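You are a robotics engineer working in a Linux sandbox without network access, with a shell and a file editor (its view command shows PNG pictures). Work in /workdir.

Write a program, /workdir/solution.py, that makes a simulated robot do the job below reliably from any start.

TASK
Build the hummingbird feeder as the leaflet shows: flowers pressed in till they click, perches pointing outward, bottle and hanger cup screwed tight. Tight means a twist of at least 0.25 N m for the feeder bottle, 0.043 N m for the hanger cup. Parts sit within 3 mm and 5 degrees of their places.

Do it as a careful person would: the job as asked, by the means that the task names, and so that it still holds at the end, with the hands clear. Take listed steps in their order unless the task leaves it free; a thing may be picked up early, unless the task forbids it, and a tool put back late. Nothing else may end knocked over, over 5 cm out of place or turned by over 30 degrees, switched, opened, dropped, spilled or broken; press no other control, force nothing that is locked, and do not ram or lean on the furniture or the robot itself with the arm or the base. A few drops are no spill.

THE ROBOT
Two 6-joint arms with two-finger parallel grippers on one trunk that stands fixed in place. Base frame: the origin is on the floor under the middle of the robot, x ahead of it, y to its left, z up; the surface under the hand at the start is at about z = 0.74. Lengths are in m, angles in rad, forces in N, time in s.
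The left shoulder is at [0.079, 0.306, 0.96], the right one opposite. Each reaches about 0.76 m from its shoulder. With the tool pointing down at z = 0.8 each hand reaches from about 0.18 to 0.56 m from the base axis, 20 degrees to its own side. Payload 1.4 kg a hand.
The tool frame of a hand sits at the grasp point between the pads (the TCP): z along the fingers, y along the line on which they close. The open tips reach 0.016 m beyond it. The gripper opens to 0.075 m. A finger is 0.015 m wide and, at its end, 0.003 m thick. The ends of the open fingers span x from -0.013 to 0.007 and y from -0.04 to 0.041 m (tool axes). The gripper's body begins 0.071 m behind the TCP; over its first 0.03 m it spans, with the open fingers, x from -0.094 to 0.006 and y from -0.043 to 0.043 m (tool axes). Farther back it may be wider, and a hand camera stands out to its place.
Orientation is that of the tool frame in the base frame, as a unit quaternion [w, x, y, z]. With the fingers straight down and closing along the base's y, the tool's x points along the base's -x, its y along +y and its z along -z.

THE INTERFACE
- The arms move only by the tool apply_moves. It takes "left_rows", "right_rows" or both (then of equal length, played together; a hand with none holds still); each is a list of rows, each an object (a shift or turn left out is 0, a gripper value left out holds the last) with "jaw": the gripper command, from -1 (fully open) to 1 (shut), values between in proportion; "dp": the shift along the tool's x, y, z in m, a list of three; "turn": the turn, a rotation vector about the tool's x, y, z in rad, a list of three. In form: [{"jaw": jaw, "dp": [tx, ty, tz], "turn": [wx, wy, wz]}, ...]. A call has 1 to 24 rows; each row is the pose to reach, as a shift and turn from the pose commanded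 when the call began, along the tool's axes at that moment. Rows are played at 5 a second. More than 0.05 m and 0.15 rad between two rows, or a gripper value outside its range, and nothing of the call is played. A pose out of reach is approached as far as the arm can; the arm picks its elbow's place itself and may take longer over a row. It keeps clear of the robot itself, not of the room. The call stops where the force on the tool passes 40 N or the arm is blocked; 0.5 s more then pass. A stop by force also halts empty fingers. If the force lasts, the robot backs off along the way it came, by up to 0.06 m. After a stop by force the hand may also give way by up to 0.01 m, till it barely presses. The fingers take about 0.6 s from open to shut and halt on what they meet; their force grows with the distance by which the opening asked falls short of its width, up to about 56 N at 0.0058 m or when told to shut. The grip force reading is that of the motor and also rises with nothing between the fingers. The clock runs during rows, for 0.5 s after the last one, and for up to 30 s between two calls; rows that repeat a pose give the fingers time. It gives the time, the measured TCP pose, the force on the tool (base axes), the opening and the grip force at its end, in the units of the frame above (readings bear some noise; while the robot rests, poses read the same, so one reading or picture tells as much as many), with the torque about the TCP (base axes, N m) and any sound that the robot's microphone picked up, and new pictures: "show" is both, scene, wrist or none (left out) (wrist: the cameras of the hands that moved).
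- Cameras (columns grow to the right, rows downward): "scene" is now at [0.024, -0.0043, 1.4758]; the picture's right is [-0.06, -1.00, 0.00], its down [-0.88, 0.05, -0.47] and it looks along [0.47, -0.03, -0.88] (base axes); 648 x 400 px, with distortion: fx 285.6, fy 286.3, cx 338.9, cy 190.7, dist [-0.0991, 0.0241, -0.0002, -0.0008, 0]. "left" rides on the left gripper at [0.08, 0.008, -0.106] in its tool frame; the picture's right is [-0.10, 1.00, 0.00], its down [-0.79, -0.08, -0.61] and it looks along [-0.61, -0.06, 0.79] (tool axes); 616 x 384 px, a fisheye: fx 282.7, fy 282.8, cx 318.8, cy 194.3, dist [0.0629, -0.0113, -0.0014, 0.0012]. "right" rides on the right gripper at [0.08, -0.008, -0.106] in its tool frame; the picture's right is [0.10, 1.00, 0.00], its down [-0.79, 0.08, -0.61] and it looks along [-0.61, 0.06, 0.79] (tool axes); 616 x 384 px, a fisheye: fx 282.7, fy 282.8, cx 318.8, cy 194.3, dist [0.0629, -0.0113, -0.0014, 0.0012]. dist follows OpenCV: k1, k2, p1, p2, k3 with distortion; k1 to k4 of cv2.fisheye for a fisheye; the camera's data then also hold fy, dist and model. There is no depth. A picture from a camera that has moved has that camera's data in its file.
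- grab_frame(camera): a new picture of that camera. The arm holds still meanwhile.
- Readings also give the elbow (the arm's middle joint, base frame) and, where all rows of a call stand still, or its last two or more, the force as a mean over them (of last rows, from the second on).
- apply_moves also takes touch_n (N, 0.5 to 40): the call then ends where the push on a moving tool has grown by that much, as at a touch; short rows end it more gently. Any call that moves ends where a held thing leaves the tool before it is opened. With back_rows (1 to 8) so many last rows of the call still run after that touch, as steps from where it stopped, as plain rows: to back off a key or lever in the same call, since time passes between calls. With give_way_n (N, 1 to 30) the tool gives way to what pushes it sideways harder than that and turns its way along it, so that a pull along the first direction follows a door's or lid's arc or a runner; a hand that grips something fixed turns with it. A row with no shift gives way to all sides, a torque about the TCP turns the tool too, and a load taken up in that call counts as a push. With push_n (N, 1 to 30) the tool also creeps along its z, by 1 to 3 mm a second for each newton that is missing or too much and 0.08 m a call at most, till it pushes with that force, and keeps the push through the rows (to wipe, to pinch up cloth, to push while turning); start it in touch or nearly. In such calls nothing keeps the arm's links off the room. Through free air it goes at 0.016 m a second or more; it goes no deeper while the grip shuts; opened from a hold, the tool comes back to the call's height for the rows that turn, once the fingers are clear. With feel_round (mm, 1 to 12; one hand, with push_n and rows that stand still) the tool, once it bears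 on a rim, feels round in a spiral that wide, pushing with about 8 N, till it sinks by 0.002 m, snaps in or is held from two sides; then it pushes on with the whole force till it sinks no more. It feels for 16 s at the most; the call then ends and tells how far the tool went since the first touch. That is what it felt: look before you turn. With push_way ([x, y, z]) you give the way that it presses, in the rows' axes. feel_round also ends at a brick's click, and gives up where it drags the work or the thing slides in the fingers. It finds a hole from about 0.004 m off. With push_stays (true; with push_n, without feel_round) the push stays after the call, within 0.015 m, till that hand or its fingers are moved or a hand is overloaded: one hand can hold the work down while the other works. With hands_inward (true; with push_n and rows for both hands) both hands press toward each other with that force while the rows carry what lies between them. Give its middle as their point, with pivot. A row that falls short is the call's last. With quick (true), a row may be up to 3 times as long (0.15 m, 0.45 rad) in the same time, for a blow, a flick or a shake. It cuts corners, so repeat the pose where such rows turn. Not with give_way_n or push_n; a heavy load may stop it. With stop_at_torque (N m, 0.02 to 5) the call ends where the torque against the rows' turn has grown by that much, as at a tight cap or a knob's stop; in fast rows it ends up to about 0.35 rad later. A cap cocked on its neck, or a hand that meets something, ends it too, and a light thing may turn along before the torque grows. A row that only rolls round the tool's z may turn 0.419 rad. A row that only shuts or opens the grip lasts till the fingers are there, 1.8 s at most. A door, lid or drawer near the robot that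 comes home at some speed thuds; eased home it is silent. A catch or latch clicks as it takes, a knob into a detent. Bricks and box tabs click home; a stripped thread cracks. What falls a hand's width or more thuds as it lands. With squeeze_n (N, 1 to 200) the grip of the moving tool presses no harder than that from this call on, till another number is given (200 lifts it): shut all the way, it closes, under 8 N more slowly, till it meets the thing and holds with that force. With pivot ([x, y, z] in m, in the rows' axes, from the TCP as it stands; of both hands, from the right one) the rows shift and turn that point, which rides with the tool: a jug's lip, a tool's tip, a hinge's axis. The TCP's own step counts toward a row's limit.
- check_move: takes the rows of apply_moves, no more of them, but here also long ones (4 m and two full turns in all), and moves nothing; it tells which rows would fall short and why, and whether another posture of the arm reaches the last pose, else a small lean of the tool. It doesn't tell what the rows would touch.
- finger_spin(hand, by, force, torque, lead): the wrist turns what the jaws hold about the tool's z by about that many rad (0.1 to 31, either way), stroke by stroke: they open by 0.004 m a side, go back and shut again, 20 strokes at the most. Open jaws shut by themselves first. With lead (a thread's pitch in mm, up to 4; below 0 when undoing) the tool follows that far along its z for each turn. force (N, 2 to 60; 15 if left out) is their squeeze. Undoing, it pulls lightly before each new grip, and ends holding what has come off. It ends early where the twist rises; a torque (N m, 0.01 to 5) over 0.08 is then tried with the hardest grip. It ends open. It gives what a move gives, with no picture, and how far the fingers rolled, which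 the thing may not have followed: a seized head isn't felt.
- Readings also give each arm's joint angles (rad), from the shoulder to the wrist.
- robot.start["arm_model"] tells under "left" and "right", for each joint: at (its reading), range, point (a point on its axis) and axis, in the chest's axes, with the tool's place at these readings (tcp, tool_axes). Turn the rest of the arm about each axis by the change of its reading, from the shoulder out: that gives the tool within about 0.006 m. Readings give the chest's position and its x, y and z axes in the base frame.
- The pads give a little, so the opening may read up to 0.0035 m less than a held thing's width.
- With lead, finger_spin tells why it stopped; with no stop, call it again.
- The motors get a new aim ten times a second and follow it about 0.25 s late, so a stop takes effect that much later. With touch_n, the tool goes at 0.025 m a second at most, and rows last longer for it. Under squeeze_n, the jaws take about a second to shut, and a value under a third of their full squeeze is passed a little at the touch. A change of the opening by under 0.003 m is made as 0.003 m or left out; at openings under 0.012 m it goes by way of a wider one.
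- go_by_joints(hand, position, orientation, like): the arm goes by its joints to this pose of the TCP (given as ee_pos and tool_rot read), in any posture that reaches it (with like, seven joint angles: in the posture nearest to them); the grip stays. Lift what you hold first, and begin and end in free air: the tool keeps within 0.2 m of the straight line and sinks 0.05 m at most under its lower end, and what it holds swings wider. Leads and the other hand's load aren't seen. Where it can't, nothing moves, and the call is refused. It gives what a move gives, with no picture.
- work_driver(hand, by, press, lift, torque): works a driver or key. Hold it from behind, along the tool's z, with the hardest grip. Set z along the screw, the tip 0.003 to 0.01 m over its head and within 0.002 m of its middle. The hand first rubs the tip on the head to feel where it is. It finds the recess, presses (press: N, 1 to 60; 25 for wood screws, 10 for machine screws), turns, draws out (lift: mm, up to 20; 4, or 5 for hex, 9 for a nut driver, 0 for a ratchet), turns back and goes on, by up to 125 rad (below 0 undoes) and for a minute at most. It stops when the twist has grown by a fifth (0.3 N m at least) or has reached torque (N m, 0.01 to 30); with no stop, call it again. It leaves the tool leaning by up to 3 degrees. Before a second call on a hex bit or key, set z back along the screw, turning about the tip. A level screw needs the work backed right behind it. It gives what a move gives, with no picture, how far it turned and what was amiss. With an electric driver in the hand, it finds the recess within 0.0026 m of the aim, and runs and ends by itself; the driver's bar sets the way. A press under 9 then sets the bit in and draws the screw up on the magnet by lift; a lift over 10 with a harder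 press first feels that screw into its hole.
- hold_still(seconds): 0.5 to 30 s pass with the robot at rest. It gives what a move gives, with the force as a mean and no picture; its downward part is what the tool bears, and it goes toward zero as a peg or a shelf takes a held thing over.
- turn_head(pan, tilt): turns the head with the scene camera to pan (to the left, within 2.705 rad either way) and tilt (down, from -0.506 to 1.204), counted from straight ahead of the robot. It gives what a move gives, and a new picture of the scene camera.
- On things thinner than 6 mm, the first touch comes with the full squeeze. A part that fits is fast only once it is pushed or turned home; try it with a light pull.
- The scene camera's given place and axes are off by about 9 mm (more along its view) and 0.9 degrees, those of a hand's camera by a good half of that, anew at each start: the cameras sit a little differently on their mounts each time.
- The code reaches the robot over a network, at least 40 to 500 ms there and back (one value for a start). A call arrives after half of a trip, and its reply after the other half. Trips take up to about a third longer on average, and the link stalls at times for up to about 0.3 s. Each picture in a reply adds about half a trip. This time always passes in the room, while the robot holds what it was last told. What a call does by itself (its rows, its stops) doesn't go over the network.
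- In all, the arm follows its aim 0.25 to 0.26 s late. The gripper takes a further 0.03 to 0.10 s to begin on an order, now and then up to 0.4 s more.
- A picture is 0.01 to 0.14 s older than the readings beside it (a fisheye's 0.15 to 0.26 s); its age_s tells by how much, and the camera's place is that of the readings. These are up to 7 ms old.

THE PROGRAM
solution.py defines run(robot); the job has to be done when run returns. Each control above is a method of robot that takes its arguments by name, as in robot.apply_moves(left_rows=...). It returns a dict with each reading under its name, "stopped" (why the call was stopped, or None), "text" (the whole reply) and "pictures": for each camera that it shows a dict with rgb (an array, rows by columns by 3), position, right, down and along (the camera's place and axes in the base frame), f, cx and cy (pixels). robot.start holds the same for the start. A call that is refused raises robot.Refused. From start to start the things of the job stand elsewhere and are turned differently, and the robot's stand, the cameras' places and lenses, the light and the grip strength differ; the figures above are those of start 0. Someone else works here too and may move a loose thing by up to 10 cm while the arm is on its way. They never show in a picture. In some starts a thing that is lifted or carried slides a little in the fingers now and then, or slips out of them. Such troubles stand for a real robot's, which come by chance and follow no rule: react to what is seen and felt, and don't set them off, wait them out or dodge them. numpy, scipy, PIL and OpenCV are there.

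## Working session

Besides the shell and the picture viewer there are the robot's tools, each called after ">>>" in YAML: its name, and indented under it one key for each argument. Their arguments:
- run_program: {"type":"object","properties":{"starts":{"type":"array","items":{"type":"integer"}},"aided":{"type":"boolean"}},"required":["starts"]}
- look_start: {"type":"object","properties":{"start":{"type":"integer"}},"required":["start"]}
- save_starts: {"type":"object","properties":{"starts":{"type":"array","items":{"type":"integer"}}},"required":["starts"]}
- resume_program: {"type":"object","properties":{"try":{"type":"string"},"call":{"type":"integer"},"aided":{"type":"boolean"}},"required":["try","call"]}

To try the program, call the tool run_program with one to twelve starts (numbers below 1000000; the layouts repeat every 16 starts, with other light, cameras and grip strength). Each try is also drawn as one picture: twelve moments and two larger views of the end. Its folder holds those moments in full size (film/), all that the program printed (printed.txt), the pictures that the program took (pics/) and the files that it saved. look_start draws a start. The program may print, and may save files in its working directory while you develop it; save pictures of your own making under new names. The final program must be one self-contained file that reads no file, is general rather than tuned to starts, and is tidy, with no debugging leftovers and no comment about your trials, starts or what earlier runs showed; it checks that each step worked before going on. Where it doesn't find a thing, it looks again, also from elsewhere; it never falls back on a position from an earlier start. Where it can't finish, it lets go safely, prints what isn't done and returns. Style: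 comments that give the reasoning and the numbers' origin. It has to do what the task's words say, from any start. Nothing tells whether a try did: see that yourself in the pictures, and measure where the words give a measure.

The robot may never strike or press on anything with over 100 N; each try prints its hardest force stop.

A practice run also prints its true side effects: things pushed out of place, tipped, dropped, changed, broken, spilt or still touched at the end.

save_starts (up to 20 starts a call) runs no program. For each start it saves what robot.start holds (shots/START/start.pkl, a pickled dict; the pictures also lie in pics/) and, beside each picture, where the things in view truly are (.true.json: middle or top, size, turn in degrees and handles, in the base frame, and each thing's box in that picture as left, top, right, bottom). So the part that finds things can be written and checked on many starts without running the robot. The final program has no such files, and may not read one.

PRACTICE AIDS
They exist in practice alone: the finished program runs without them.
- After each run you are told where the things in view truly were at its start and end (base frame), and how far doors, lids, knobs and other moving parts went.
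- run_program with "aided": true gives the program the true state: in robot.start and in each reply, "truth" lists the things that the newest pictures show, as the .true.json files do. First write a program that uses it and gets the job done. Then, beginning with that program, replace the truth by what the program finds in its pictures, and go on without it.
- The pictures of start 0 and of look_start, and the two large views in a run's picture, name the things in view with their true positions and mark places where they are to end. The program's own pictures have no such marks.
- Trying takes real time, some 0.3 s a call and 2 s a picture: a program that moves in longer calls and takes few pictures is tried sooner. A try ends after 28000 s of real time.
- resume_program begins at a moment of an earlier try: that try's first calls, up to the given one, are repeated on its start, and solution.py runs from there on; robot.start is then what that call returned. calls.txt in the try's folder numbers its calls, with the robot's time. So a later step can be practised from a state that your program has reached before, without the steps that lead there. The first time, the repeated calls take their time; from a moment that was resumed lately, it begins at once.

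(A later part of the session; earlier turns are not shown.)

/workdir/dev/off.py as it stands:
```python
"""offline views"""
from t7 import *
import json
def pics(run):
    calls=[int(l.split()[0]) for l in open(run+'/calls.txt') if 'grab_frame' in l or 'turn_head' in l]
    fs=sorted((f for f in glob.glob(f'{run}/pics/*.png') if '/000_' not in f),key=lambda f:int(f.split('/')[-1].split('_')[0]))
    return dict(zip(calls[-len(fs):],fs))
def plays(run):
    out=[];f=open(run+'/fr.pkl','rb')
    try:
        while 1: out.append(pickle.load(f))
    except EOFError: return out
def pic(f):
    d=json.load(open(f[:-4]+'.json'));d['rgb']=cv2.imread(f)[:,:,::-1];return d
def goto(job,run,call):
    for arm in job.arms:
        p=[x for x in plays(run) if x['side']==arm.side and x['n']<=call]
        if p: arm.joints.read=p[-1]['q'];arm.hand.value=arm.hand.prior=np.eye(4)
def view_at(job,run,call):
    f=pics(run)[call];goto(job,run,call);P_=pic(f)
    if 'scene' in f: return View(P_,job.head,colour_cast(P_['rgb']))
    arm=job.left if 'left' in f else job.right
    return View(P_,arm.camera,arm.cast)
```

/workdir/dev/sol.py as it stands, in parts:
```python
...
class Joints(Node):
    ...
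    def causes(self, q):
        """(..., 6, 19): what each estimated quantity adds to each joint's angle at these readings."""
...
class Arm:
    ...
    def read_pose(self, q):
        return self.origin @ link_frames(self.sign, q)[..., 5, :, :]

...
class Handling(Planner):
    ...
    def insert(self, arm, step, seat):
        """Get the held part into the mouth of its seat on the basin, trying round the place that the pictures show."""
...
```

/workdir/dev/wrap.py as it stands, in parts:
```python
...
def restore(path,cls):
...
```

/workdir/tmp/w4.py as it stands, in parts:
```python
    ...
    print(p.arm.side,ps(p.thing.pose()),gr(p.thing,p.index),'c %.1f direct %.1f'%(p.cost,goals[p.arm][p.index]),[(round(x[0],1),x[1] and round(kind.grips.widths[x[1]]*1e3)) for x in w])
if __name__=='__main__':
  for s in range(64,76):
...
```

>>> run_program:
  starts: [83,86,89,91,92,93,94,95,96,98,106,122]

```text
start 83: the program ran to its end; ended at 2032 s after 1131 calls; force stops 0; side effects: none; picture: runs/048_start83/film.png
truly, at the start (base frame, m): feeder basin middle [0.517, -0.108, 0.76], turned -86.0 degrees; feeder cover middle [0.444, 0.091, 0.749], turned -85.0 degrees; feeder perch middle [0.539, -0.451, 0.755], turned 111.0 degrees; feeder perch middle [0.48, -0.55, 0.747], turned -124.0 degrees; feeder perch middle [0.337, -0.277, 0.747], turned -175.0 degrees; feeder flower middle [0.444, 0.19, 0.752], turned -4.0 degrees; feeder flower middle [0.512, 0.286, 0.752], turned -29.0 degrees; feeder flower middle [0.529, 0.196, 0.752], turned -23.0 degrees; feeder bottle middle [0.38, -0.181, 0.768], turned 84.0 degrees; hanger cup middle [0.389, -0.404, 0.767], turned 156.0 degrees; bottle rack middle [0.444, -0.304, 0.755],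 turned -86.0 degrees; perch board middle [0.568, -0.368, 0.755], turned -88.0 degrees; flower board middle [0.568, 0.176, 0.752], turned -86.0 degrees
truly, at the end (base frame, m): feeder basin middle [0.384, -0.062, 0.76], turned -131.0 degrees; feeder cover middle [0.391, -0.068, 0.775], turned -131.0 degrees; feeder perch middle [0.376, -0.148, 0.761], turned -101.0 degrees; feeder perch middle [0.467, -0.042, 0.761], turned 16.0 degrees; feeder perch middle [0.329, -0.015, 0.761], turned 139.0 degrees; feeder flower middle [0.428, -0.055, 0.772], turned -131.0 degrees; feeder flower middle [0.36, -0.042, 0.772], turned 110.0 degrees; feeder flower middle [0.383, -0.107, 0.772], turned -130.0 degrees; feeder bottle middle [0.39, -0.068, 0.837], turned -61.0 degrees; hanger cup middle [0.39, -0.068, 0.929], turned -112.0 degrees; bottle rack middle [0.444, -0.304, 0.755], turned -86.0 degrees; perch board middle [0.568, -0.368, 0.755], turned -88.0 degrees
Trying again: the left hand does not get to the flower.
Trying again: no hand can mount the hanger cup as it is held.
Trying again: something is in the way of the hanger cup.
undone [] real 2727 cpu 268

start 86: the program ran to its end; ended at 1753 s after 972 calls; force stops 0; side effects: none; picture: runs/048_start86/film.png
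truly, at the start (base frame, m): 
truly, at the end (base frame, m): feeder basin middle [0.366, -0.038, 0.76], turned -116.0 degrees; feeder cover middle [0.374, -0.042, 0.775], turned -116.0 degrees; feeder perch middle [0.301, -0.006, 0.761], turned 154.0 degrees; feeder perch middle [0.379, -0.123, 0.761], turned -85.0 degrees; feeder perch middle [0.441, 0.003, 0.761], turned 34.0 degrees; feeder flower middle [0.407, -0.02, 0.772], turned -117.0 degrees; feeder flower middle [0.338, -0.024, 0.772], turned -175.0 degrees; feeder flower middle [0.377, -0.082, 0.772], turned -116.0 degrees; feeder bottle middle [0.374, -0.042, 0.837], turned 173.0 degrees; hanger cup middle [0.374, -0.042, 0.929], turned -61.0 degrees; bottle rack middle [0.33, -0.26, 0.755], turned -90.0 degrees; perch board middle [0.455, -0.33, 0.755], turned -90.0 degrees; new diaphragm middle [0.36, -0.73, 0.749], turned -90.0 degrees; flower board middle [0.462, 0.191, 0.752], turned -94.0 degrees; water filter leaflet middle [0.633, -0.289, 0.873], turned 89.0 degrees
Trying again: the left arm finds no free way.
Trying again: no hand can mount the hanger cup as it is held.
undone [] real 2436 cpu 210

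start 89: the program ran to its end; ended at 1451 s after 782 calls; force stops 0; side effects: none; picture: runs/048_start89/film.png
truly, at the start (base frame, m): feeder basin middle [0.386, -0.122, 0.76], turned -94.0 degrees; feeder cover middle [0.27, 0.07, 0.749], turned 42.0 degrees; feeder perch middle [0.406, -0.259, 0.755], turned -153.0 degrees; feeder perch middle [0.335, -0.535, 0.747], turned 109.0 degrees; feeder perch middle [0.345, -0.477, 0.747], turned 19.0 degrees; feeder flower middle [0.408, 0.286, 0.752], turned -65.0 degrees; feeder flower middle [0.45, 0.173, 0.752], turned 149.0 degrees; feeder flower middle [0.252, -0.15, 0.752], turned -127.0 degrees; feeder bottle middle [0.214, -0.242, 0.773], turned -100.0 degrees; hanger cup middle [0.235, -0.461, 0.763], turned -76.0 degrees; bottle rack middle [0.28, -0.31, 0.755], turned -90.0 degrees; perch board middle [0.405, -0.362, 0.755], turned -88.0 degrees; water filter leaflet middle [0.581, -0.34, 0.873], turned 90.0 degrees; flower board middle [0.41, 0.14, 0.752], turned -90.0 degrees; feeder leaflet middle [0.589, 0.1, 0.873], turned -89.0 degrees
truly, at the end (base frame, m): feeder basin middle [0.355, -0.084, 0.76], turned -148.0 degrees; feeder cover middle [0.359, -0.092, 0.775], turned -28.0 degrees; feeder perch middle [0.322, -0.163, 0.761], turned -117.0 degrees; feeder perch middle [0.316, -0.023, 0.761], turned 122.0 degrees; feeder perch middle [0.44, -0.088, 0.761], turned 2.0 degrees; feeder flower middle [0.338, -0.057, 0.772], turned -27.0 degrees; feeder flower middle [0.341, -0.127, 0.772], turned 33.0 degrees; feeder flower middle [0.399, -0.09, 0.772], turned 151.0 degrees; feeder bottle middle [0.359, -0.091, 0.837], turned -132.0 degrees; hanger cup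 middle [0.359, -0.091, 0.929], turned 123.0 degrees; bottle rack middle [0.28, -0.31, 0.755], turned -90.0 degrees; perch board middle [0.405, -0.362, 0.755], turned -88.0 degrees; new diaphragm middle [0.31, -0.78, 0.749], turned -90.0 degrees; water filter leaflet middle [0.581, -0.34, 0.873], turned 90.0 degrees; flower board middle [0.41, 0.14, 0.752], turned -90.0 degrees
undone [] real 2106 cpu 164

start 91: the program ran to its end; ended at 1486 s after 848 calls; force stops 0; side effects: none; picture: runs/048_start91/film.png
truly, at the start (base frame, m): feeder basin middle [0.425, 0.039, 0.76], turned -79.0 degrees; feeder cover middle [0.338, 0.229, 0.749], turned 70.0 degrees; feeder perch middle [0.464, -0.422, 0.747], turned -174.0 degrees; feeder perch middle [0.42, -0.168, 0.765], turned 72.0 degrees; feeder perch middle [0.231, -0.102, 0.747], turned 139.0 degrees; feeder flower middle [0.365, 0.338, 0.752], turned 27.0 degrees; feeder flower middle [0.307, 0.109, 0.752], turned 20.0 degrees; feeder flower middle [0.276, 0.053, 0.752], turned 66.0 degrees; feeder bottle middle [0.252, -0.2, 0.768], turned -107.0 degrees; hanger cup middle [0.296, -0.292, 0.763], turned -121.0 degrees; bottle rack middle [0.33, -0.16, 0.755], turned -90.0 degrees; perch board middle [0.454, -0.233, 0.755], turned -89.0 degrees; water filter leaflet middle [0.631, -0.19, 0.873], turned 90.0 degrees; flower board middle [0.46, 0.29, 0.752], turned -90.0 degrees; new diaphragm middle [0.36, -0.63, 0.749], turned -90.0 degrees; feeder leaflet middle [0.638, 0.257, 0.873], turned -90.0 degrees
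truly, at the end (base frame, m): feeder basin middle [0.378, 0.046, 0.76], turned -113.0 degrees; feeder cover middle [0.385, 0.042, 0.775], turned 7.0 degrees; feeder perch middle [0.311, 0.074, 0.761], turned 157.0 degrees; feeder perch middle [0.396, -0.038, 0.761], turned -82.0 degrees; feeder perch middle [0.45, 0.092, 0.761], turned 37.0 degrees; feeder flower middle [0.39, 0.003, 0.772], turned 7.0 degrees; feeder flower middle [0.417, 0.067, 0.772], turned -115.0 degrees; feeder flower middle [0.349, 0.058, 0.772], turned -52.0 degrees; feeder bottle middle [0.385, 0.043, 0.837], turned 33.0 degrees; hanger cup middle [0.385, 0.043, 0.929], turned 123.0 degrees; new diaphragm middle [0.36, -0.63, 0.749], turned -90.0 degrees; flower board middle [0.46, 0.29, 0.752], turned -90.0 degrees; perch board middle [0.454, -0.233, 0.755], turned -89.0 degrees; bottle rack middle [0.33, -0.16, 0.755], turned -90.0 degrees; valve leaflet middle [0.629, -0.63, 0.873], turned -90.0 degrees; valve bonnet middle [0.41, -0.85, 0.832], turned -90.0 degrees
undone [] real 2293 cpu 181

start 92: the program ran to its end; ended at 1835 s after 938 calls; force stops 0; side effects: none; picture: runs/048_start92/film.png
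truly, at the start (base frame, m): feeder basin middle [0.584, -0.025, 0.76], turned -93.0 degrees; feeder cover middle [0.49, 0.142, 0.749], turned -96.0 degrees; feeder perch middle [0.431, -0.034, 0.747], turned -175.0 degrees; feeder perch middle [0.644, -0.4, 0.757], turned 80.0 degrees; feeder perch middle [0.461, -0.42, 0.747], turned -9.0 degrees; feeder flower middle [0.387, 0.056, 0.752], turned -141.0 degrees; feeder flower middle [0.49, 0.253, 0.752], turned -15.0 degrees; feeder flower middle [0.541, 0.249, 0.752], turned -65.0 degrees; feeder bottle middle [0.383, -0.2, 0.768], turned -79.0 degrees; hanger cup middle [0.513, -0.279, 0.771], turned 106.0 degrees; bottle rack middle [0.475, -0.243, 0.755], turned -76.0 degrees; perch board middle [0.6, -0.305, 0.755], turned -90.0 degrees
truly, at the end (base frame, m): feeder basin middle [0.426, 0.162, 0.76], turned -148.0 degrees; feeder cover middle [0.431, 0.156, 0.775], turned -148.0 degrees; feeder perch middle [0.387, 0.224, 0.761], turned 122.0 degrees; feeder perch middle [0.393, 0.083, 0.761], turned -118.0 degrees; feeder perch middle [0.512, 0.158, 0.761], turned 2.0 degrees; feeder flower middle [0.412, 0.12, 0.772], turned -148.0 degrees; feeder flower middle [0.47, 0.157, 0.772], turned 32.0 degrees; feeder flower middle [0.409, 0.189, 0.772], turned -29.0 degrees; feeder bottle middle [0.43, 0.155, 0.837], turned 78.0 degrees; hanger cup middle [0.43, 0.155, 0.929], turned -28.0 degrees; bottle rack middle [0.475, -0.243, 0.755], turned -76.0 degrees; new diaphragm middle [0.51, -0.68, 0.749], turned -90.0 degrees
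Trying again: no hand can mount the perch as it is held.
undone [] real 2448 cpu 183

start 93: the program ran to its end; ended at 1495 s after 845 calls; force stops 0; side effects: none; picture: runs/048_start93/film.png
truly, at the start (base frame, m): feeder basin middle [0.502, -0.01, 0.76], turned 66.0 degrees; feeder cover middle [0.423, 0.231, 0.749], turned 110.0 degrees; feeder perch middle [0.571, -0.207, 0.759], turned -179.0 degrees; feeder perch middle [0.507, -0.164, 0.751], turned -27.0 degrees; feeder perch middle [0.527, -0.427, 0.747], turned 0.0 degrees; feeder flower middle [0.6, 0.213, 0.752], turned 142.0 degrees; feeder flower middle [0.521, 0.371, 0.752], turned 150.0 degrees; feeder flower middle [0.529, 0.13, 0.752], turned -28.0 degrees; feeder bottle middle [0.353, -0.377, 0.768], turned -139.0 degrees; hanger cup middle [0.361, -0.263, 0.771], turned 173.0 degrees; bottle rack middle [0.397, -0.231, 0.755], turned -98.0 degrees; perch board middle [0.542, -0.275, 0.755], turned -87.0 degrees; flower board middle [0.56, 0.256, 0.752], turned -92.0 degrees; water filter leaflet middle [0.731, -0.24, 0.873], turned 90.0 degrees
truly, at the end (base frame, m): feeder basin middle [0.388, 0.06, 0.76], turned 17.0 degrees; feeder cover middle [0.386, 0.069, 0.775], turned 17.0 degrees; feeder perch middle [0.306, 0.086, 0.761], turned 167.0 degrees; feeder perch middle [0.41, -0.009, 0.761], turned -73.0 degrees; feeder perch middle [0.44, 0.128, 0.761], turned 48.0 degrees; feeder flower middle [0.347, 0.077, 0.772], turned -164.0 degrees; feeder flower middle [0.398, 0.03, 0.772], turned 138.0 degrees; feeder flower middle [0.413, 0.098, 0.772], turned -43.0 degrees; feeder bottle middle [0.386, 0.068, 0.837], turned 95.0 degrees; hanger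 cup middle [0.386, 0.068, 0.929], turned 137.0 degrees; bottle rack middle [0.397, -0.231, 0.755], turned -98.0 degrees; new diaphragm middle [0.46, -0.68, 0.749], turned -90.0 degrees; perch board middle [0.541, -0.275, 0.755], turned -86.0 degrees; flower board middle [0.56, 0.256, 0.752], turned -92.0 degrees
Trying again: the flower has not clicked.
undone [] real 2161 cpu 161

start 94: the program ran to its end; ended at 1828 s after 965 calls; force stops 0; side effects: none; picture: runs/048_start94/film.png
truly, at the start (base frame, m): feeder basin middle [0.408, -0.007, 0.76], turned -88.0 degrees; feeder cover middle [0.308, 0.24, 0.749], turned 69.0 degrees; feeder perch middle [0.238, -0.103, 0.747], turned 125.0 degrees; feeder perch middle [0.449, -0.125, 0.747], turned -2.0 degrees; feeder perch middle [0.458, -0.423, 0.747], turned -155.0 degrees; feeder flower middle [0.409, 0.377, 0.752], turned 148.0 degrees; feeder flower middle [0.241, -0.003, 0.752], turned -133.0 degrees; feeder flower middle [0.439, 0.102, 0.752], turned -146.0 degrees; feeder bottle middle [0.266, -0.303, 0.772], turned -95.0 degrees; hanger cup middle [0.341, -0.439, 0.763], turned -10.0 degrees; flower board middle [0.46, 0.24, 0.752], turned -90.0 degrees; bottle rack middle [0.346, -0.202, 0.755], turned -90.0 degrees; perch board middle [0.455, -0.28, 0.755], turned -90.0 degrees; feeder leaflet middle [0.608, 0.202, 0.873], turned -89.0 degrees; water filter leaflet middle [0.631, -0.24, 0.873], turned 90.0 degrees
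truly, at the end (base frame, m): feeder basin middle [0.336, 0.023, 0.76], turned -105.0 degrees; feeder cover middle [0.344, 0.022, 0.775], turned 15.0 degrees; feeder perch middle [0.365, -0.057, 0.761], turned -75.0 degrees; feeder perch middle [0.401, 0.079, 0.761], turned 45.0 degrees; feeder perch middle [0.265, 0.042, 0.761], turned 165.0 degrees; feeder flower middle [0.354, -0.018, 0.772], turned -45.0 degrees; feeder flower middle [0.372, 0.049, 0.772], turned -166.0 degrees; feeder flower middle [0.305, 0.031, 0.772], turned 136.0 degrees; feeder bottle middle [0.344, 0.021, 0.837], turned 179.0 degrees; hanger cup middle [0.344, 0.021, 0.929], turned -104.0 degrees; new diaphragm middle [0.36, -0.68, 0.749], turned -90.0 degrees; perch board middle [0.455, -0.28, 0.755], turned -90.0 degrees; bottle rack middle [0.346, -0.202, 0.755], turned -90.0 degrees; flower board middle [0.46, 0.24, 0.752], turned -90.0 degrees
Trying again: no hand can mount the hanger cup as it is held.
undone [] real 2554 cpu 215

start 95: the program ran to its end; ended at 1860 s after 1002 calls; force stops 0; side effects: none; picture: runs/048_start95/film.png
truly, at the start (base frame, m): feeder basin middle [0.502, -0.044, 0.76], turned 178.0 degrees; feeder cover middle [0.424, 0.169, 0.749], turned 5.0 degrees; feeder perch middle [0.558, -0.255, 0.765], turned 180.0 degrees; feeder perch middle [0.542, -0.517, 0.747], turned 173.0 degrees; feeder perch middle [0.578, -0.182, 0.747], turned -97.0 degrees; feeder flower middle [0.52, 0.343, 0.752], turned -121.0 degrees; feeder flower middle [0.589, 0.089, 0.76], turned -105.0 degrees; feeder flower middle [0.458, 0.284, 0.752], turned 152.0 degrees; feeder bottle middle [0.457, -0.128, 0.767], turned 76.0 degrees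; hanger cup middle [0.387, -0.441, 0.763], turned -137.0 degrees; bottle rack middle [0.43, -0.26, 0.755], turned -90.0 degrees; perch board middle [0.555, -0.33, 0.755], turned -90.0 degrees; flower board middle [0.563, 0.193, 0.752], turned -91.0 degrees
truly, at the end (base frame, m): feeder basin middle [0.389, 0.039, 0.76], turned 111.0 degrees; feeder cover middle [0.381, 0.037, 0.775], turned -9.0 degrees; feeder perch middle [0.318, 0.087, 0.761], turned 141.0 degrees; feeder perch middle [0.457, 0.066, 0.761], turned 21.0 degrees; feeder perch middle [0.369, -0.044, 0.761], turned -99.0 degrees; feeder flower middle [0.35, 0.061, 0.772], turned 171.0 degrees; feeder flower middle [0.419, 0.051, 0.772], turned 21.0 degrees; feeder flower middle [0.375, -0.003, 0.772], turned 51.0 degrees; feeder bottle middle [0.381, 0.036, 0.837], turned 85.0 degrees; hanger cup middle [0.381, 0.036, 0.929], turned -67.0 degrees; bottle rack middle [0.43, -0.26, 0.755], turned -90.0 degrees; perch board middle [0.554, -0.329, 0.755], turned -89.0 degrees
Trying again: the left camera does not find the flower.
Trying again: the flower is not where it was.
Trying again: the left fingers have not closed on the flower.
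Trying again: the right arm stopped: stopped in row 9 (right hand): the held thing left the tool; the commanded pose is now the measured one.
undone [] real 2552 cpu 211

start 96: the program ran to its end; ended at 1783 s after 983 calls; force stops 0; side effects: none; picture: runs/048_start96/film.png
truly, at the start (base frame, m): feeder basin middle [0.497, -0.066, 0.76], turned 170.0 degrees; feeder cover middle [0.427, 0.24, 0.749], turned -121.0 degrees; feeder perch middle [0.526, -0.517, 0.747], turned 135.0 degrees; feeder perch middle [0.503, -0.237, 0.754], turned 57.0 degrees; feeder perch middle [0.437, -0.424, 0.747], turned -76.0 degrees; feeder flower middle [0.537, 0.044, 0.752], turned 21.0 degrees; feeder flower middle [0.582, 0.303, 0.76], turned 163.0 degrees; feeder flower middle [0.595, 0.153, 0.752], turned -148.0 degrees; feeder bottle middle [0.36, -0.111, 0.767], turned 82.0 degrees; hanger cup middle [0.363, -0.239, 0.763], turned 65.0 degrees; bottle rack middle [0.43, -0.26, 0.755], turned -90.0 degrees; perch board middle [0.555, -0.33, 0.755], turned -90.0 degrees; flower board middle [0.559, 0.215, 0.752], turned -91.0 degrees; water filter leaflet middle [0.731, -0.29, 0.873], turned 90.0 degrees
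truly, at the end (base frame, m): feeder basin middle [0.386, 0.056, 0.76], turned 21.0 degrees; feeder cover middle [0.383, 0.064, 0.775], turned 142.0 degrees; feeder perch middle [0.526, -0.517, 0.747], turned 135.0 degrees; feeder perch middle [0.502, -0.228, 0.754], turned 64.0 degrees; feeder perch middle [0.437, -0.424, 0.747], turned -76.0 degrees; feeder flower middle [0.343, 0.07, 0.772], turned -158.0 degrees; feeder flower middle [0.398, 0.027, 0.772], turned -158.0 degrees; feeder flower middle [0.408, 0.095, 0.772], turned 51.0 degrees; feeder bottle middle [0.36, -0.111, 0.767], turned 82.0 degrees; hanger cup middle [0.363, -0.239, 0.763], turned 65.0 degrees; bottle rack middle [0.43, -0.26, 0.755], turned -90.0 degrees; new diaphragm middle [0.46, -0.73, 0.749], turned -90.0 degrees; perch board middle [0.555, -0.33, 0.755], turned -90.0 degrees; flower board middle [0.559, 0.215, 0.752], turned -91.0 degrees
Trying again: the left arm stopped: stopped in row 5 (left hand): the held thing left the tool; the commanded pose is now the measured one.
Trying again: the right hand does not get to the flower.
Trying again: the right hand does not get to the perch.
Trying again: the right hand does not get to the perch.
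Trying again: the right hand does not get to the perch.
Trying again: the right hand does not get to the perch.
Trying again: the right hand does not get to the perch.
Trying again: the right hand does not get to the perch.
Trying again: the right hand does not get to the perch.
Trying again: the right hand does not get to the perch.
Trying again: the right hand does not get to the perch.
Trying again: the right hand does not get to the perch.
Trying again: the right hand does not get to the perch.
Trying again: the right hand does not get to the perch.
Giving up the right hand does not get to the perch
undone ['perch 1', 'perch 2', 'perch 3', 'bottle', 'hanger cup'] real 2088 cpu 308

start 98: the program ran to its end; ended at 2219 s after 1266 calls; force stops 0; side effects: none; picture: runs/048_start98/film.png
truly, at the start (base frame, m): feeder basin middle [0.584, -0.005, 0.76], turned 0.0 degrees; feeder cover middle [0.437, 0.076, 0.749], turned -97.0 degrees; feeder perch middle [0.62, -0.194, 0.751], turned 97.0 degrees; feeder perch middle [0.632, -0.33, 0.763], turned 62.0 degrees; feeder perch middle [0.413, -0.431, 0.747], turned -140.0 degrees; feeder flower middle [0.482, 0.232, 0.752], turned 18.0 degrees; feeder flower middle [0.559, 0.227, 0.752], turned 167.0 degrees; feeder flower middle [0.42, -0.042, 0.752], turned 5.0 degrees; feeder bottle middle [0.428, -0.244, 0.775], turned 72.0 degrees; hanger cup middle [0.448, -0.095, 0.763], turned 179.0 degrees; bottle rack middle [0.451, -0.247, 0.755], turned -104.0 degrees; perch board middle [0.618, -0.313, 0.755], turned -89.0 degrees; flower board middle [0.602, 0.247, 0.752], turned -101.0 degrees; water filter leaflet middle [0.781, -0.24, 0.873], turned 90.0 degrees
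truly, at the end (base frame, m): feeder basin middle [0.43, 0.097, 0.76], turned -52.0 degrees; feeder cover middle [0.436, 0.102, 0.775], turned -172.0 degrees; feeder perch middle [0.512, 0.072, 0.761], turned -22.0 degrees; feeder perch middle [0.425, 0.183, 0.761], turned 98.0 degrees; feeder perch middle [0.372, 0.052, 0.761], turned -142.0 degrees; feeder flower middle [0.431, 0.142, 0.772], turned -52.0 degrees; feeder flower middle [0.405, 0.078, 0.772], turned 99.0 degrees; feeder flower middle [0.473, 0.087, 0.772], turned 97.0 degrees; feeder bottle middle [0.436, 0.102, 0.837], turned 55.0 degrees; hanger cup middle [0.436, 0.102, 0.929], turned 37.0 degrees; bottle rack middle [0.451, -0.247, 0.755], turned -104.0 degrees; new diaphragm middle [0.51, -0.68, 0.749], turned -90.0 degrees
Trying again: no hand can mount the perch as it is held.
Trying again: no hand can mount the perch as it is held.
Trying again: the left arm finds no free way.
Trying again: the bottle does not go into its seat.
Trying again: the left arm stopped: out of reach.
undone [] real 3229 cpu 286

start 106: the program ran to its end; ended at 1418 s after 806 calls; force stops 0; side effects: none; picture: runs/048_start106/film.png
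truly, at the start (base frame, m): feeder basin middle [0.429, -0.064, 0.76], turned -89.0 degrees; feeder cover middle [0.309, 0.177, 0.749], turned -150.0 degrees; feeder perch middle [0.285, -0.237, 0.747], turned -117.0 degrees; feeder perch middle [0.568, -0.313, 0.753], turned 108.0 degrees; feeder perch middle [0.383, -0.503, 0.747], turned -34.0 degrees; feeder flower middle [0.509, 0.04, 0.752], turned -125.0 degrees; feeder flower middle [0.42, 0.263, 0.752], turned -95.0 degrees; feeder flower middle [0.334, -0.084, 0.752], turned -4.0 degrees; feeder bottle middle [0.362, -0.308, 0.776], turned 89.0 degrees; hanger cup middle [0.331, -0.369, 0.771], turned -132.0 degrees; bottle rack middle [0.37, -0.303, 0.755], turned -105.0 degrees; perch board middle [0.505, -0.33, 0.755], turned -90.0 degrees; flower board middle [0.51, 0.19, 0.752], turned -90.0 degrees; water filter leaflet middle [0.681, -0.29, 0.873], turned 90.0 degrees
truly, at the end (base frame, m): feeder basin middle [0.353, 0.023, 0.76], turned -173.0 degrees; feeder cover middle [0.353, 0.015, 0.775], turned -173.0 degrees; feeder perch middle [0.289, -0.034, 0.761], turned -143.0 degrees; feeder perch middle [0.344, 0.096, 0.761], turned 97.0 degrees; feeder perch middle [0.429, -0.016, 0.761], turned -23.0 degrees; feeder flower middle [0.349, 0.055, 0.772], turned 67.0 degrees; feeder flower middle [0.391, -0.001, 0.772], turned -53.0 degrees; feeder flower middle [0.322, -0.009, 0.772], turned -113.0 degrees; feeder bottle middle [0.354, 0.015, 0.837], turned -32.0 degrees; hanger cup middle [0.354, 0.015, 0.929], turned -19.0 degrees; bottle rack middle [0.37, -0.302, 0.755], turned -105.0 degrees; perch board middle [0.505, -0.33, 0.755], turned -90.0 degrees; new diaphragm middle [0.41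, -0.73, 0.749], turned -90.0 degrees; flower board middle [0.51, 0.19, 0.752], turned -90.0 degrees
undone [] real 2075 cpu 141

start 122: the program ran to its end; ended at 1366 s after 787 calls; force stops 0; side effects: none; picture: runs/048_start122/film.png
truly, at the start (base frame, m): feeder basin middle [0.429, -0.064, 0.76], turned -89.0 degrees; feeder cover middle [0.309, 0.177, 0.749], turned -150.0 degrees; feeder perch middle [0.285, -0.237, 0.747], turned -117.0 degrees; feeder perch middle [0.568, -0.313, 0.753], turned 108.0 degrees; feeder perch middle [0.383, -0.503, 0.747], turned -34.0 degrees; feeder flower middle [0.509, 0.04, 0.752], turned -125.0 degrees; feeder flower middle [0.42, 0.263, 0.752], turned -95.0 degrees; feeder flower middle [0.334, -0.084, 0.752], turned -4.0 degrees; feeder bottle middle [0.362, -0.308, 0.776], turned 89.0 degrees; hanger cup middle [0.331, -0.369, 0.771], turned -132.0 degrees; bottle rack middle [0.37, -0.303, 0.755], turned -105.0 degrees; perch board middle [0.505, -0.33, 0.755], turned -90.0 degrees; flower board middle [0.51, 0.19, 0.752], turned -90.0 degrees; water filter leaflet middle [0.681, -0.29, 0.873], turned 90.0 degrees; feeder leaflet middle [0.685, 0.15, 0.873], turned -89.0 degrees
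truly, at the end (base frame, m): feeder basin middle [0.358, 0.022, 0.76], turned -125.0 degrees; feeder cover middle [0.364, 0.017, 0.775], turned -125.0 degrees; feeder perch middle [0.438, 0.052, 0.761], turned 26.0 degrees; feeder perch middle [0.297, 0.063, 0.761], turned 145.0 degrees; feeder perch middle [0.358, -0.064, 0.761], turned -94.0 degrees; feeder flower middle [0.361, -0.023, 0.772], turned -125.0 degrees; feeder flower middle [0.401, 0.034, 0.772], turned -66.0 degrees; feeder flower middle [0.332, 0.04, 0.772], turned -5.0 degrees; feeder bottle middle [0.364, 0.017, 0.837], turned 16.0 degrees; hanger cup middle [0.364, 0.017, 0.929], turned -30.0 degrees; bottle rack middle [0.37, -0.303, 0.755], turned -105.0 degrees; perch board middle [0.505, -0.33, 0.755], turned -90.0 degrees; new diaphragm middle [0.41, -0.73, 0.749], turned -90.0 degrees; flower board middle [0.51, 0.19, 0.752], turned -90.0 degrees
undone [] real 1978 cpu 133
```

```bash
cd /workdir/dev; grep -n "FAILED" /workdir/runs/048_start96/log.txt | cut -c1-130; L=/workdir/runs/048_start96/log.txt; n=$(grep "FAILED the right hand does not get to the perch" $L | head -1 | sed 's/\[\([0-9]*\)\].*/\1/'); grep -E ">grasp|settle r NO|FAILED|IDENT|take_aim|out of reach" $L | awk -F'[][]' -v a=$((n-14)) '$2>=a' | head -50 | cut -c1-200
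```

```text
89:[164] FAILED the left arm stopped: stopped in row 5 (left hand): the held thing left the tool; the commanded pose is now the me
220:[329] FAILED the right hand does not get to the flower
281:[419] FAILED the right hand does not get to the perch
311:[460] FAILED the right hand does not get to the perch
341:[501] FAILED the right hand does not get to the perch
381:[568] FAILED the right hand does not get to the perch
411:[614] FAILED the right hand does not get to the perch
442:[664] FAILED the right hand does not get to the perch
479:[738] FAILED the right hand does not get to the perch
509:[780] FAILED the right hand does not get to the perch
539:[823] FAILED the right hand does not get to the perch
576:[889] FAILED the right hand does not get to the perch
606:[935] FAILED the right hand does not get to the perch
636:[980] FAILED the right hand does not get to the perch
[412] >grasp right perch7 (435.2 -391.7 2.6 | yaw -73.4 tilt 35.3) k58 w13 at [-0.666  0.    40.949] z [ 0.259  0.    -0.966] open 29 tilt 20 c 1.9
[419] settle r NO 2 [2.3 2.1 -8.9 mm -0.9 -0.5 -0.1 deg] -> [1.8 1.9 -7.6 mm -0.9 -0.6 -0.1 deg]
[419] FAILED the right hand does not get to the perch
[453] IDENT at [ 0.443 -0.407] -> perch7(435.0 -392.6 2.2 | yaw -74.7 tilt 35.4) [0.84 0.83 0.83 0.83 0.83 0.82] 3.6s
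[453] >grasp right perch5 (548.5 -520.8 3.9 | yaw 139.6 tilt 38.6) k61 w13 at [ 2.   0.  41.3] z [ 0.  0. -1.] open 29 tilt 39 c 1.7
[460] settle r NO 2 [-10.4 0.0 -6.8 mm -0.4 -1.1 0.7 deg] -> [-8.2 0.1 -6.2 mm -0.5 -0.9 0.6 deg]
[460] FAILED the right hand does not get to the perch
[492] IDENT at [ 0.545 -0.509] -> perch5(548.5 -521.8 3.1 | yaw 138.2 tilt 37.8) [0.81 0.81 0.8  0.8  0.8  0.8 ] 3.7s
[492] >grasp right perch9 (508.4 -246.1 9.0 | yaw 57.3 tilt 89.9) k297 w5 at [ 36.2   -23.432  25.723] z [-0.25   0.966 -0.067] open 21 tilt 6 c 2.3
[501] settle r NO 2 [-0.9 -6.2 -9.7 mm 1.3 -0.3 0.0 deg] -> [-1.4 -5.5 -8.5 mm 1.2 -0.4 -0.1 deg]
[501] FAILED the right hand does not get to the perch
[534] IDENT at [ 0.488 -0.236] -> perch9(508.4 -246.8 8.5 | yaw 56.9 tilt 90.0) [0.82 0.82 0.81 0.81 0.81 0.81] 2.9s
[537] >grasp left basin (389.3 94.5 0.5 | yaw 177.9 tilt 0.1) k26 w17 at [-34.    58.89  24.3 ] z [-0.  0. -1.] open 33 tilt 0 c 5.5
[554] >grasp right perch7 (434.6 -392.3 2.3 | yaw -74.7 tilt 35.4) k58 w13 at [-0.666  0.    40.949] z [ 0.259  0.    -0.966] open 29 tilt 20 c 5.2
[561] settle r NO 2 [0.9 1.2 -2.9 mm -0.3 0.2 -0.0 deg] -> [0.9 1.2 -2.9 mm -0.3 0.2 0.1 deg]
[568] settle r NO 5 [1.5 4.6 -10.2 mm -1.0 -0.7 -0.4 deg] -> [0.5 3.3 -10.0 mm -0.9 -0.7 -0.3 deg]
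[568] FAILED the right hand does not get to the perch
[607] IDENT at [ 0.443 -0.407] -> perch7(434.5 -392.1 2.7 | yaw -74.5 tilt 36.1) [0.85 0.85 0.85 0.85 0.84 0.4 ] 3.1s
[607] >grasp right perch9 (508.5 -246.9 8.3 | yaw 56.9 tilt 90.0) k201 w5 at [ 34.898 -22.353  30.216] z [-0.129  0.866 -0.483] open 21 tilt 31 c 2.1
[614] settle r NO 2 [-7.7 7.0 -7.2 mm -1.2 -0.9 0.2 deg] -> [-6.9 5.9 -6.5 mm -1.1 -0.8 0.2 deg]
[614] FAILED the right hand does not get to the perch
[657] IDENT at [ 0.488 -0.236] -> perch9(508.6 -246.9 8.1 | yaw 57.3 tilt 90.0) [0.87 0.87 0.87 0.87 0.58 0.39] 5.6s
[657] >grasp right perch9 (508.6 -246.9 8.1 | yaw 57.3 tilt 90.0) k246 w5 at [ 33.5 -23.8  25. ] z [0. 1. 0.] open 21 tilt 19 c 2.4
[664] settle r NO 2 [1.0 -0.1 -4.5 mm 0.1 -0.3 -0.0 deg] -> [-1.5 0.5 -4.8 mm 0.4 -1.1 0.2 deg]
[664] FAILED the right hand does not get to the perch
[707] IDENT at [ 0.491 -0.23 ] -> perch9(511.4 -239.9 8.1 | yaw 57.1 tilt 89.8) [0.83 0.82 0.82 0.82 0.81 0.55] 2.8s
[710] >grasp left basin (372.7 73.8 0.4 | yaw 152.7 tilt 0.3) k26 w17 at [-34.    58.89  24.3 ] z [-0.  0. -1.] open 33 tilt 0 c 5.5
[727] >grasp right perch9 (511.4 -239.9 8.0 | yaw 57.1 tilt 89.9) k386 w5 at [ 33.5 -23.8  25. ] z [ 0.  1. -0.] open 21 tilt 19 c 2.4
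[738] settle r NO 2 [-7.0 -1.2 -9.1 mm 0.4 -1.3 -0.5 deg] -> [-6.0 -1.6 -8.7 mm 0.6 -1.0 -0.5 deg]
[738] FAILED the right hand does not get to the perch
[773] IDENT at [ 0.491 -0.23 ] -> perch9(511.4 -239.4 8.3 | yaw 57.2 tilt 89.9) [0.82 0.82 0.82 0.81 0.81 0.81] 3.7s
[773] >grasp right perch9 (511.4 -239.4 8.3 | yaw 57.2 tilt 89.9) k467 w5 at [ 33.5 -23.8  25. ] z [-0.  1. -0.] open 21 tilt 20 c 2.4
[780] settle r NO 2 [-5.9 4.9 -9.4 mm -0.4 -1.3 -0.3 deg] -> [-5.4 3.8 -8.7 mm -0.2 -1.2 -0.0 deg]
[780] FAILED the right hand does not get to the perch
[815] IDENT at [ 0.491 -0.23 ] -> perch9(511.6 -239.9 7.9 | yaw 57.0 tilt 89.6) [0.8  0.79 0.79 0.79 0.79 0.78] 3.5s
[815] >grasp right perch9 (511.6 -239.9 7.9 | yaw 57.0 tilt 89.6) k243 w5 at [ 31.523 -23.432  23.023] z [0.183 0.966 0.183] open 21 tilt 32 c 2.6
[823] settle r NO 2 [-3.2 -6.0 -9.0 mm 1.1 0.3 -0.8 deg] -> [-2.5 -4.9 -8.3 mm 0.8 0.3 -0.8 deg]
[823] FAILED the right hand does not get to the perch
[858] IDENT at [ 0.491 -0.23 ] -> perch9(511.2 -239.1 8.3 | yaw 59.5 tilt 90.1) [0.82 0.81 0.81 0.81 0.81 0.57] 2.8s
[861] >grasp left basin (369.7 71.5 0.6 | yaw 102.8 tilt 0.3) k48 w17 at [-34.   -58.89  24.3 ] z [-0. -0. -1.] open 33 tilt 0 c 5.5
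[878] >grasp right perch9 (511.2 -239.1 8.3 | yaw 59.6 tilt 90.1) k319 w5 at [ 28.1   -22.353  25.   ] z [ 0.5    0.866 -0.   ] open 21 tilt 49 c 2.8
[889] settle r NO 2 [-9.9 -5.5 -5.9 mm 0.9 -0.7 -1.1 deg] -> [-7.7 -3.9 -6.1 mm 0.7 -0.2 -0.7 deg]
[889] FAILED the right hand does not get to the perch
[927] IDENT at [ 0.491 -0.23 ] -> perch9(511.1 -238.8 8.6 | yaw 59.7 tilt 90.1) [0.82 0.82 0.82 0.82 0.81 0.55] 3.2s
[927] >grasp right perch9 (511.1 -238.8 8.6 | yaw 59.7 tilt 90.1) k275 w5 at [ 40.114 -20.637  28.818] z [-0.612  0.707 -0.354] open 21 tilt 30 c 3.0
[935] settle r NO 2 [4.6 -5.1 -7.4 mm 1.0 0.3 0.5 deg] -> [4.2 -4.8 -7.0 mm 0.8 0.4 0.3 deg]
[935] FAILED the right hand does not get to the perch
[973] IDENT at [ 0.491 -0.23 ] -> perch9(511.1 -238.8 8.7 | yaw 59.7 tilt 90.4) [0.84 0.84 0.84 0.84 0.84 0.59] 2.8s
[973] >grasp right perch9 (511.1 -238.8 8.7 | yaw 59.7 tilt 90.4) k250 w5 at [ 37.318 -22.353  28.818] z [-0.354  0.866 -0.354] open 21 tilt 21 c 3.2
[980] settle r NO 2 [-2.6 7.0 -8.7 mm -1.3 -0.0 0.2 deg] -> [-2.4 6.5 -8.2 mm -1.2 -0.0 0.2 deg]
```

```bash
cd /workdir/tmp/m; cat > ../y5.py <<'E'
import sys; sys.path.insert(0,'/workdir/dev')
from off import *
run='/workdir/runs/048_start96';job=restore(run+'/ck/419.pkl',Job);arm=job.right
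k=0
for p in plays(run):
    if p['side']=='right' and p['n']<470:
        a=p['aims'][-1];lag=a-p['q'];d=(arm.read_pose(a)[:3,3]-arm.read_pose(p['q'])[:3,3])*1e3
        k+=1
        if k%4==0 or 405<p['n']<421: print(p['n'],len(p['aims']),(lag*1e3).round().astype(int),d.round(1),p['held'],p['F'])
E
OMP_NUM_THREADS=1 python3 ../y5.py | cut -c1-130; grep -E "take_aim|apply_moves:|REFUSED" /workdir/runs/048_start96/log.txt | cut -c1-200 | head
```

```text
37 4 [  4  23 -22  12   8  10] [ 0.4  0.9 -4.8] None [-1.0, -0.8, -0.2]
62 23 [  4  11   8 -15 -10  -4] [-1.9  2.5 -4.4] None [0.5, -1.0, 0.6]
92 22 [ -4  -6 -12   7   7   4] [-0.2 -2.4  4.3] None [0.1, -0.2, 0.4]
115 23 [ -5 -18   9 -10  -5  -9] [ 0.8 -1.8  5.2] None [0.4, -0.5, 0.4]
138 20 [ -5 -17  10 -11  -8  -9] [ 0.7 -1.6  5. ] None [1.5, -0.4, 0.8]
171 25 [  2  -7 -15   0  -2  -2] [4.8 2.9 8. ] None [-1.0, -0.5, -0.5]
325 22 [  1 -11  -9   9  -2   2] [1.7 0.9 6.8] None [-1.0, 0.9, 0.4]
330 9 [ -8  -5 -17  13  15  -5] [ 3.  -3.7  3.6] None [-1.0, 0.0, -0.1]
413 1 [ -6 -25  -3   2  -6  -6] [-0.2 -1.   6.4] None [-0.4, 0.2, -0.4]
415 16 [  1  -9   3   2 -12   3] [1.7 1.8 4.2] None [1.3, -0.6, 0.4]
417 3 [  4 -13  14  -4   3   8] [-0.3  1.6  2.3] None [-1.2, 0.2, 1.2]
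418 3 [  1 -33  -4   8 -10   0] [ 5.4 -0.9 14. ] None [0.4, 0.1, -0.7]
419 3 [  1 -30  -7  12  -9   0] [ 5.3 -1.  14. ] None [0.5, -0.1, 0.3]
448 17 [  1 -14  12 -10 -12  -3] [0.5 2.2 3.2] None [0.0, -0.1, 0.4]
458 5 [ -8 -11  -8   8 -11   9] [ 2.5 -3.   6.7] None [-1.0, 0.2, 0.6]
[163] apply_moves: stopped in row 5 (left hand): the held thing left the tool; the commanded pose is now the measured one
[163] >take_aim left lag [ 325.  211. -461.   44.  -66.  867.] F [-1.5  0.5 -0.4]
[263] apply_moves: heard: snap
[299] apply_moves: heard: snap
[389] apply_moves: heard: snap
```

```bash
cd /workdir/tmp/m; cat > ../y5.py <<'E'
import sys; sys.path.insert(0,'/workdir/dev')
from off import *
run='/workdir/runs/048_start96';job=restore(run+'/ck/419.pkl',Job);arm=job.right
for p in plays(run):
    if p['side']=='right' and (318<p['n']<331 or 412<p['n']<421 or 453<p['n']<462 or 554<p['n']<570):
        a=p['aims'][-1];lag=a-p['q'];d=(arm.read_pose(a)[:3,3]-arm.read_pose(p['q'])[:3,3])*1e3
        print(p['n'],len(p['aims']),'daim',((a-p['a0'])[:3]*1e3).round().astype(int),'dq',((p['q']-p['q0'])[:3]*1e3).round().astype(int),'lag',(lag*1e3).round().astype(int),d.round(0),'q',p['q'][1:3].round(2),p['F'])
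E
OMP_NUM_THREADS=1 python3 ../y5.py | cut -c1-170
```

```text
322 1 daim [0 0 0] dq [ -5 -11   7] lag [-10 -16 -14  14 -13  -7] [-0. -1.  7.] q [0.09 1.85] [0.0, 0.8, -0.2]
325 22 daim [ 937  901 -591] dq [ 926  897 -595] lag [  1 -11  -9   9  -2   2] [2. 1. 7.] q [0.98 1.26] [-1.0, 0.9, 0.4]
327 6 daim [ 68  30 -68] dq [ 68  27 -58] lag [  1  -8 -19   8  19  -2] [3. 0. 4.] q [1.01 1.2 ] [-0.4, -1.0, 0.1]
328 3 daim [ -8 -25   9] dq [-3  0 -7] lag [ -4 -33  -3  -1  -4   5] [ 4. -0. 15.] q [1.01 1.19] [-0.1, 0.2, -0.2]
329 3 daim [-4  5 -7] dq [-2  0 -6] lag [ -6 -28  -3   6   1   0] [ 3. -2. 12.] q [1.01 1.18] [0.8, -0.8, -0.7]
330 9 daim [ -62   71 -131] dq [ -60   48 -117] lag [ -8  -5 -17  13  15  -5] [ 3. -4.  4.] q [1.06 1.07] [-1.0, 0.0, -0.1]
413 1 daim [0 0 0] dq [ 0 -7  7] lag [ -6 -25  -3   2  -6  -6] [-0. -1.  6.] q [0.1  1.84] [-0.4, 0.2, -0.4]
415 16 daim [ 224  943 -680] dq [ 217  927 -686] lag [  1  -9   3   2 -12   3] [2. 2. 4.] q [1.02 1.15] [1.3, -0.6, 0.4]
417 3 daim [15 28 16] dq [12 32  5] lag [  4 -13  14  -4   3   8] [-0.  2.  2.] q [1.06 1.16] [-1.2, 0.2, 1.2]
418 3 daim [ -4 -20 -21] dq [-1 -1 -3] lag [  1 -33  -4   8 -10   0] [ 5. -1. 14.] q [1.05 1.16] [0.4, 0.1, -0.7]
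419 3 daim [-1  2 -3] dq [-1  0  0] lag [  1 -30  -7  12  -9   0] [ 5. -1. 14.] q [1.05 1.16] [0.5, -0.1, 0.3]
454 1 daim [0 0 0] dq [ 0  0 -1] lag [  0 -26  -9   5   9   7] [ 5. -2. 12.] q [0.44 1.99] [-0.4, -0.1, -0.9]
456 10 daim [-165  271 -195] dq [-161  259 -212] lag [ -5 -14   8  -2  -6  -2] [-1. -1.  4.] q [0.69 1.78] [0.6, -0.5, 0.7]
458 5 daim [-23  67 -75] dq [-20  64 -59] lag [ -8 -11  -8   8 -11   9] [ 3. -3.  7.] q [0.76 1.72] [-1.0, 0.2, 0.6]
459 3 daim [  3 -26   1] dq [ 0 -1 -4] lag [ -5 -36  -2   6   6  -1] [ 4. -5. 18.] q [0.76 1.72] [-1.4, 0.0, -1.2]
460 3 daim [0 1 2] dq [ 0 -1  0] lag [ -4 -34   0   9   7   0] [ 3. -5. 16.] q [0.76 1.72] [1.0, -0.4, -1.0]
555 1 daim [0 0 0] dq [-3 -2  3] lag [ -9 -27  -7  13 -14  -6] [-1.  1.  8.] q [0.1  1.84] [0.7, -0.1, 0.3]
557 16 daim [ 228  962 -712] dq [ 220  939 -719] lag [ -1  -4  -1   3 -16   3] [2. 2. 3.] q [1.04 1.12] [-0.7, 0.2, 0.2]
559 4 daim [ 13 -11  40] dq [ 9  0 39] lag [  3 -16   0   2 -13   5] [4. 2. 7.] q [1.04 1.16] [0.5, -0.1, 0.1]
560 3 daim [-3 -4 -6] dq [0 0 0] lag [  0 -20  -6   7  -9   1] [ 4. -1.  9.] q [1.04 1.16] [0.1, 0.2, -0.6]
561 3 daim [0 0 0] dq [0 0 0] lag [  0 -20  -6   7  -9   0] [ 4. -1.  9.] q [1.04 1.16] [-0.1, -1.2, -0.4]
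563 4 daim [13 37 59] dq [ 7 26 56] lag [  6  -8  -3   3 -10   7] [4. 3. 4.] q [1.06 1.22] [1.7, -1.0, -0.5]
564 3 daim [ -1 -27  -9] dq [ 3 -1  2] lag [  2 -34 -14  13  -9  -2] [ 8. -2. 16.] q [1.06 1.22] [0.2, -0.8, 0.5]
565 3 daim [-6 -1  2] dq [-1 -1 -2] lag [ -3 -35 -10  10 -10   0] [ 7. -4. 16.] q [1.06 1.22] [0.6, -1.6, -0.5]
566 3 daim [ 3  0 -1] dq [0 0 0] lag [  0 -34 -11  11  -8   0] [ 8. -3. 16.] q [1.06 1.22] [0.6, -0.7, -0.5]
567 3 daim [-4  0  0] dq [0 0 0] lag [ -4 -34 -11  11 -10   0] [ 7. -4. 16.] q [1.06 1.22] [0.9, -0.2, -0.4]
568 3 daim [4 0 0] dq [0 0 0] lag [  0 -34 -11  11  -8   0] [ 7. -3. 16.] q [1.06 1.22] [-0.4, -0.1, 0.4]
```

```bash
cd /workdir/tmp/m; cat > ../y6.py <<'E'
import sys; sys.path.insert(0,'/workdir/dev')
from off import *
def data(run,side,job):
    arm=job.right if side=='right' else job.left;out=[]
    for p in plays(run):
        if p['side']!=side or len(p['aims'])<5 or p['held'] or np.linalg.norm(p['F'])>2.5: continue
        A=np.vstack([p['a0'],p['aims']]);last=A[-1]-A[max(len(A)-5,0)]
        load=np.diagonal(arm.joints.causes(p['q'])[:,6:12]);out.append((p['n'],A[-1]-p['q'],last,load,p['q']))
    return [np.array(x) for x in zip(*out)]
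if __name__=='__main__':
  job=restore('/workdir/runs/048_start96/ck/419.pkl',Job)
  for run in sorted(glob.glob('/workdir/runs/04[78]_*')):
    s=run[-12:].replace('_start',':')
    for side in ('left','right'):
        n,lag,last,load,q=data(run,side,job);s+=' | '+side[0]
        for j in (1,2):
            m=abs(last[:,j])>.02;Xm=np.c_[load[m,j],np.sign(last[m,j])];c=np.linalg.lstsq(Xm,lag[m,j],rcond=None)[0];r=lag[m,j]-Xm@c
            s+=' j%d %5.1f f%5.1f r%4.1f'%(j+1,c[0]*1e3,c[1]*1e3,r.std()*1e3)
    print(s)
  print(load.min(0),load.max(0))
E
OMP_NUM_THREADS=1 python3 ../y6.py | cut -c1-170
```

```text
/047:76 | l j2  -0.0 f 13.4 r 3.6 j3  -0.3 f  8.7 r 5.3 | r j2  -0.2 f 13.1 r 3.3 j3   0.1 f  8.1 r 4.6
/047:77 | l j2  -0.2 f 13.3 r 3.3 j3  -0.2 f  9.8 r 5.5 | r j2   0.0 f 13.0 r 3.3 j3  -0.3 f  9.0 r 4.4
/047:78 | l j2  -0.1 f 12.1 r 3.3 j3  -0.4 f  9.6 r 5.0 | r j2  -0.0 f 12.7 r 4.4 j3  -0.3 f  7.3 r 4.9
/047:79 | l j2   0.2 f 13.3 r 3.0 j3  -0.8 f  8.0 r 4.9 | r j2  -0.0 f 12.6 r 4.7 j3   0.3 f  8.7 r 7.3
/047:80 | l j2   0.1 f 13.5 r 3.5 j3  -0.4 f  8.4 r 7.7 | r j2  -0.0 f 13.1 r 2.8 j3  -0.6 f  8.3 r 3.6
/047:81 | l j2   0.3 f 11.1 r 3.0 j3  -0.6 f  9.2 r 4.9 | r j2   0.2 f 11.7 r 4.2 j3  -0.3 f  7.3 r 4.0
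/047:82 | l j2   0.3 f 11.0 r 3.1 j3  -0.7 f  8.0 r 4.1 | r j2   0.1 f 12.9 r 3.5 j3  -0.9 f  8.5 r 5.0
/047:84 | l j2   0.1 f 12.5 r 4.8 j3  -0.3 f  9.0 r 6.7 | r j2  -0.1 f 13.9 r 4.4 j3  -0.4 f  9.2 r 6.8
/047:85 | l j2   0.2 f 12.9 r 4.3 j3  -0.9 f 10.0 r 4.7 | r j2   0.0 f 13.5 r 4.7 j3  -0.9 f  9.8 r 6.3
/047:87 | l j2  -0.1 f 12.9 r 3.6 j3  -0.2 f  9.7 r 5.0 | r j2  -0.0 f 12.2 r 3.0 j3  -0.7 f  8.7 r 5.0
/047:88 | l j2  -0.2 f 12.0 r 3.1 j3  -0.2 f  9.4 r 4.8 | r j2   0.0 f 12.0 r 3.3 j3  -0.4 f  8.0 r 3.4
/047:90 | l j2  -0.0 f 11.1 r 4.1 j3  -0.5 f 10.2 r 4.3 | r j2  -0.0 f 11.6 r 3.3 j3  -0.3 f  9.2 r 3.7
048:106 | l j2  -0.0 f 13.5 r 3.3 j3  -0.6 f  9.8 r 6.1 | r j2  -0.1 f 12.4 r 4.9 j3  -0.1 f  8.8 r 5.7
048:122 | l j2  -0.2 f 14.1 r 2.9 j3   0.3 f  9.9 r 4.4 | r j2  -0.1 f 12.7 r 2.8 j3  -0.2 f  9.3 r 3.9
/048:83 | l j2   0.0 f 13.1 r 3.8 j3  -0.5 f 10.8 r 5.3 | r j2  -0.0 f 13.2 r 4.2 j3  -0.2 f  9.6 r 6.1
/048:86 | l j2   0.1 f 12.2 r 2.2 j3  -0.5 f  9.1 r 3.4 | r j2   0.2 f 13.0 r 3.8 j3   0.1 f  7.9 r 6.2
/048:89 | l j2   0.0 f 12.2 r 2.9 j3  -0.1 f  8.7 r 3.5 | r j2  -0.2 f 11.3 r 3.0 j3   0.3 f  7.5 r 3.6
/048:91 | l j2   0.0 f 11.2 r 3.3 j3  -0.5 f  8.2 r 4.0 | r j2  -0.0 f 10.3 r 3.9 j3  -0.1 f  8.0 r 4.0
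/048:92 | l j2   0.1 f 12.6 r 3.4 j3  -0.3 f  8.2 r 4.9 | r j2   0.2 f 11.1 r 2.9 j3  -0.0 f  7.9 r 4.6
/048:93 | l j2   0.1 f 12.5 r 3.8 j3  -0.7 f  8.1 r 6.1 | r j2  -0.0 f 13.0 r 3.3 j3  -0.3 f 11.0 r 4.3
/048:94 | l j2  -0.0 f 12.3 r 2.5 j3  -0.4 f 10.2 r 4.3 | r j2  -0.1 f 12.5 r 3.8 j3  -0.5 f  6.7 r 4.7
/048:95 | l j2  -0.1 f 14.7 r 4.6 j3   0.6 f  6.0 r 6.2 | r j2   0.2 f 12.8 r 4.7 j3  -0.9 f  9.1 r 7.2
/048:96 | l j2   0.1 f 13.4 r 4.1 j3  -0.7 f  8.5 r 7.6 | r j2  -1.7 f 12.9 r 8.2 j3  -1.1 f  5.8 r 6.6
/048:98 | l j2   0.2 f 11.8 r 3.4 j3  -0.7 f  9.8 r 4.5 | r j2   0.2 f 13.5 r 4.4 j3  -1.1 f  8.7 r 7.3
[ 0.     5.696  3.68  -0.352 -0.37  -0.069] [ 0.    13.882  6.146  1.104  0.482  0.051]
```

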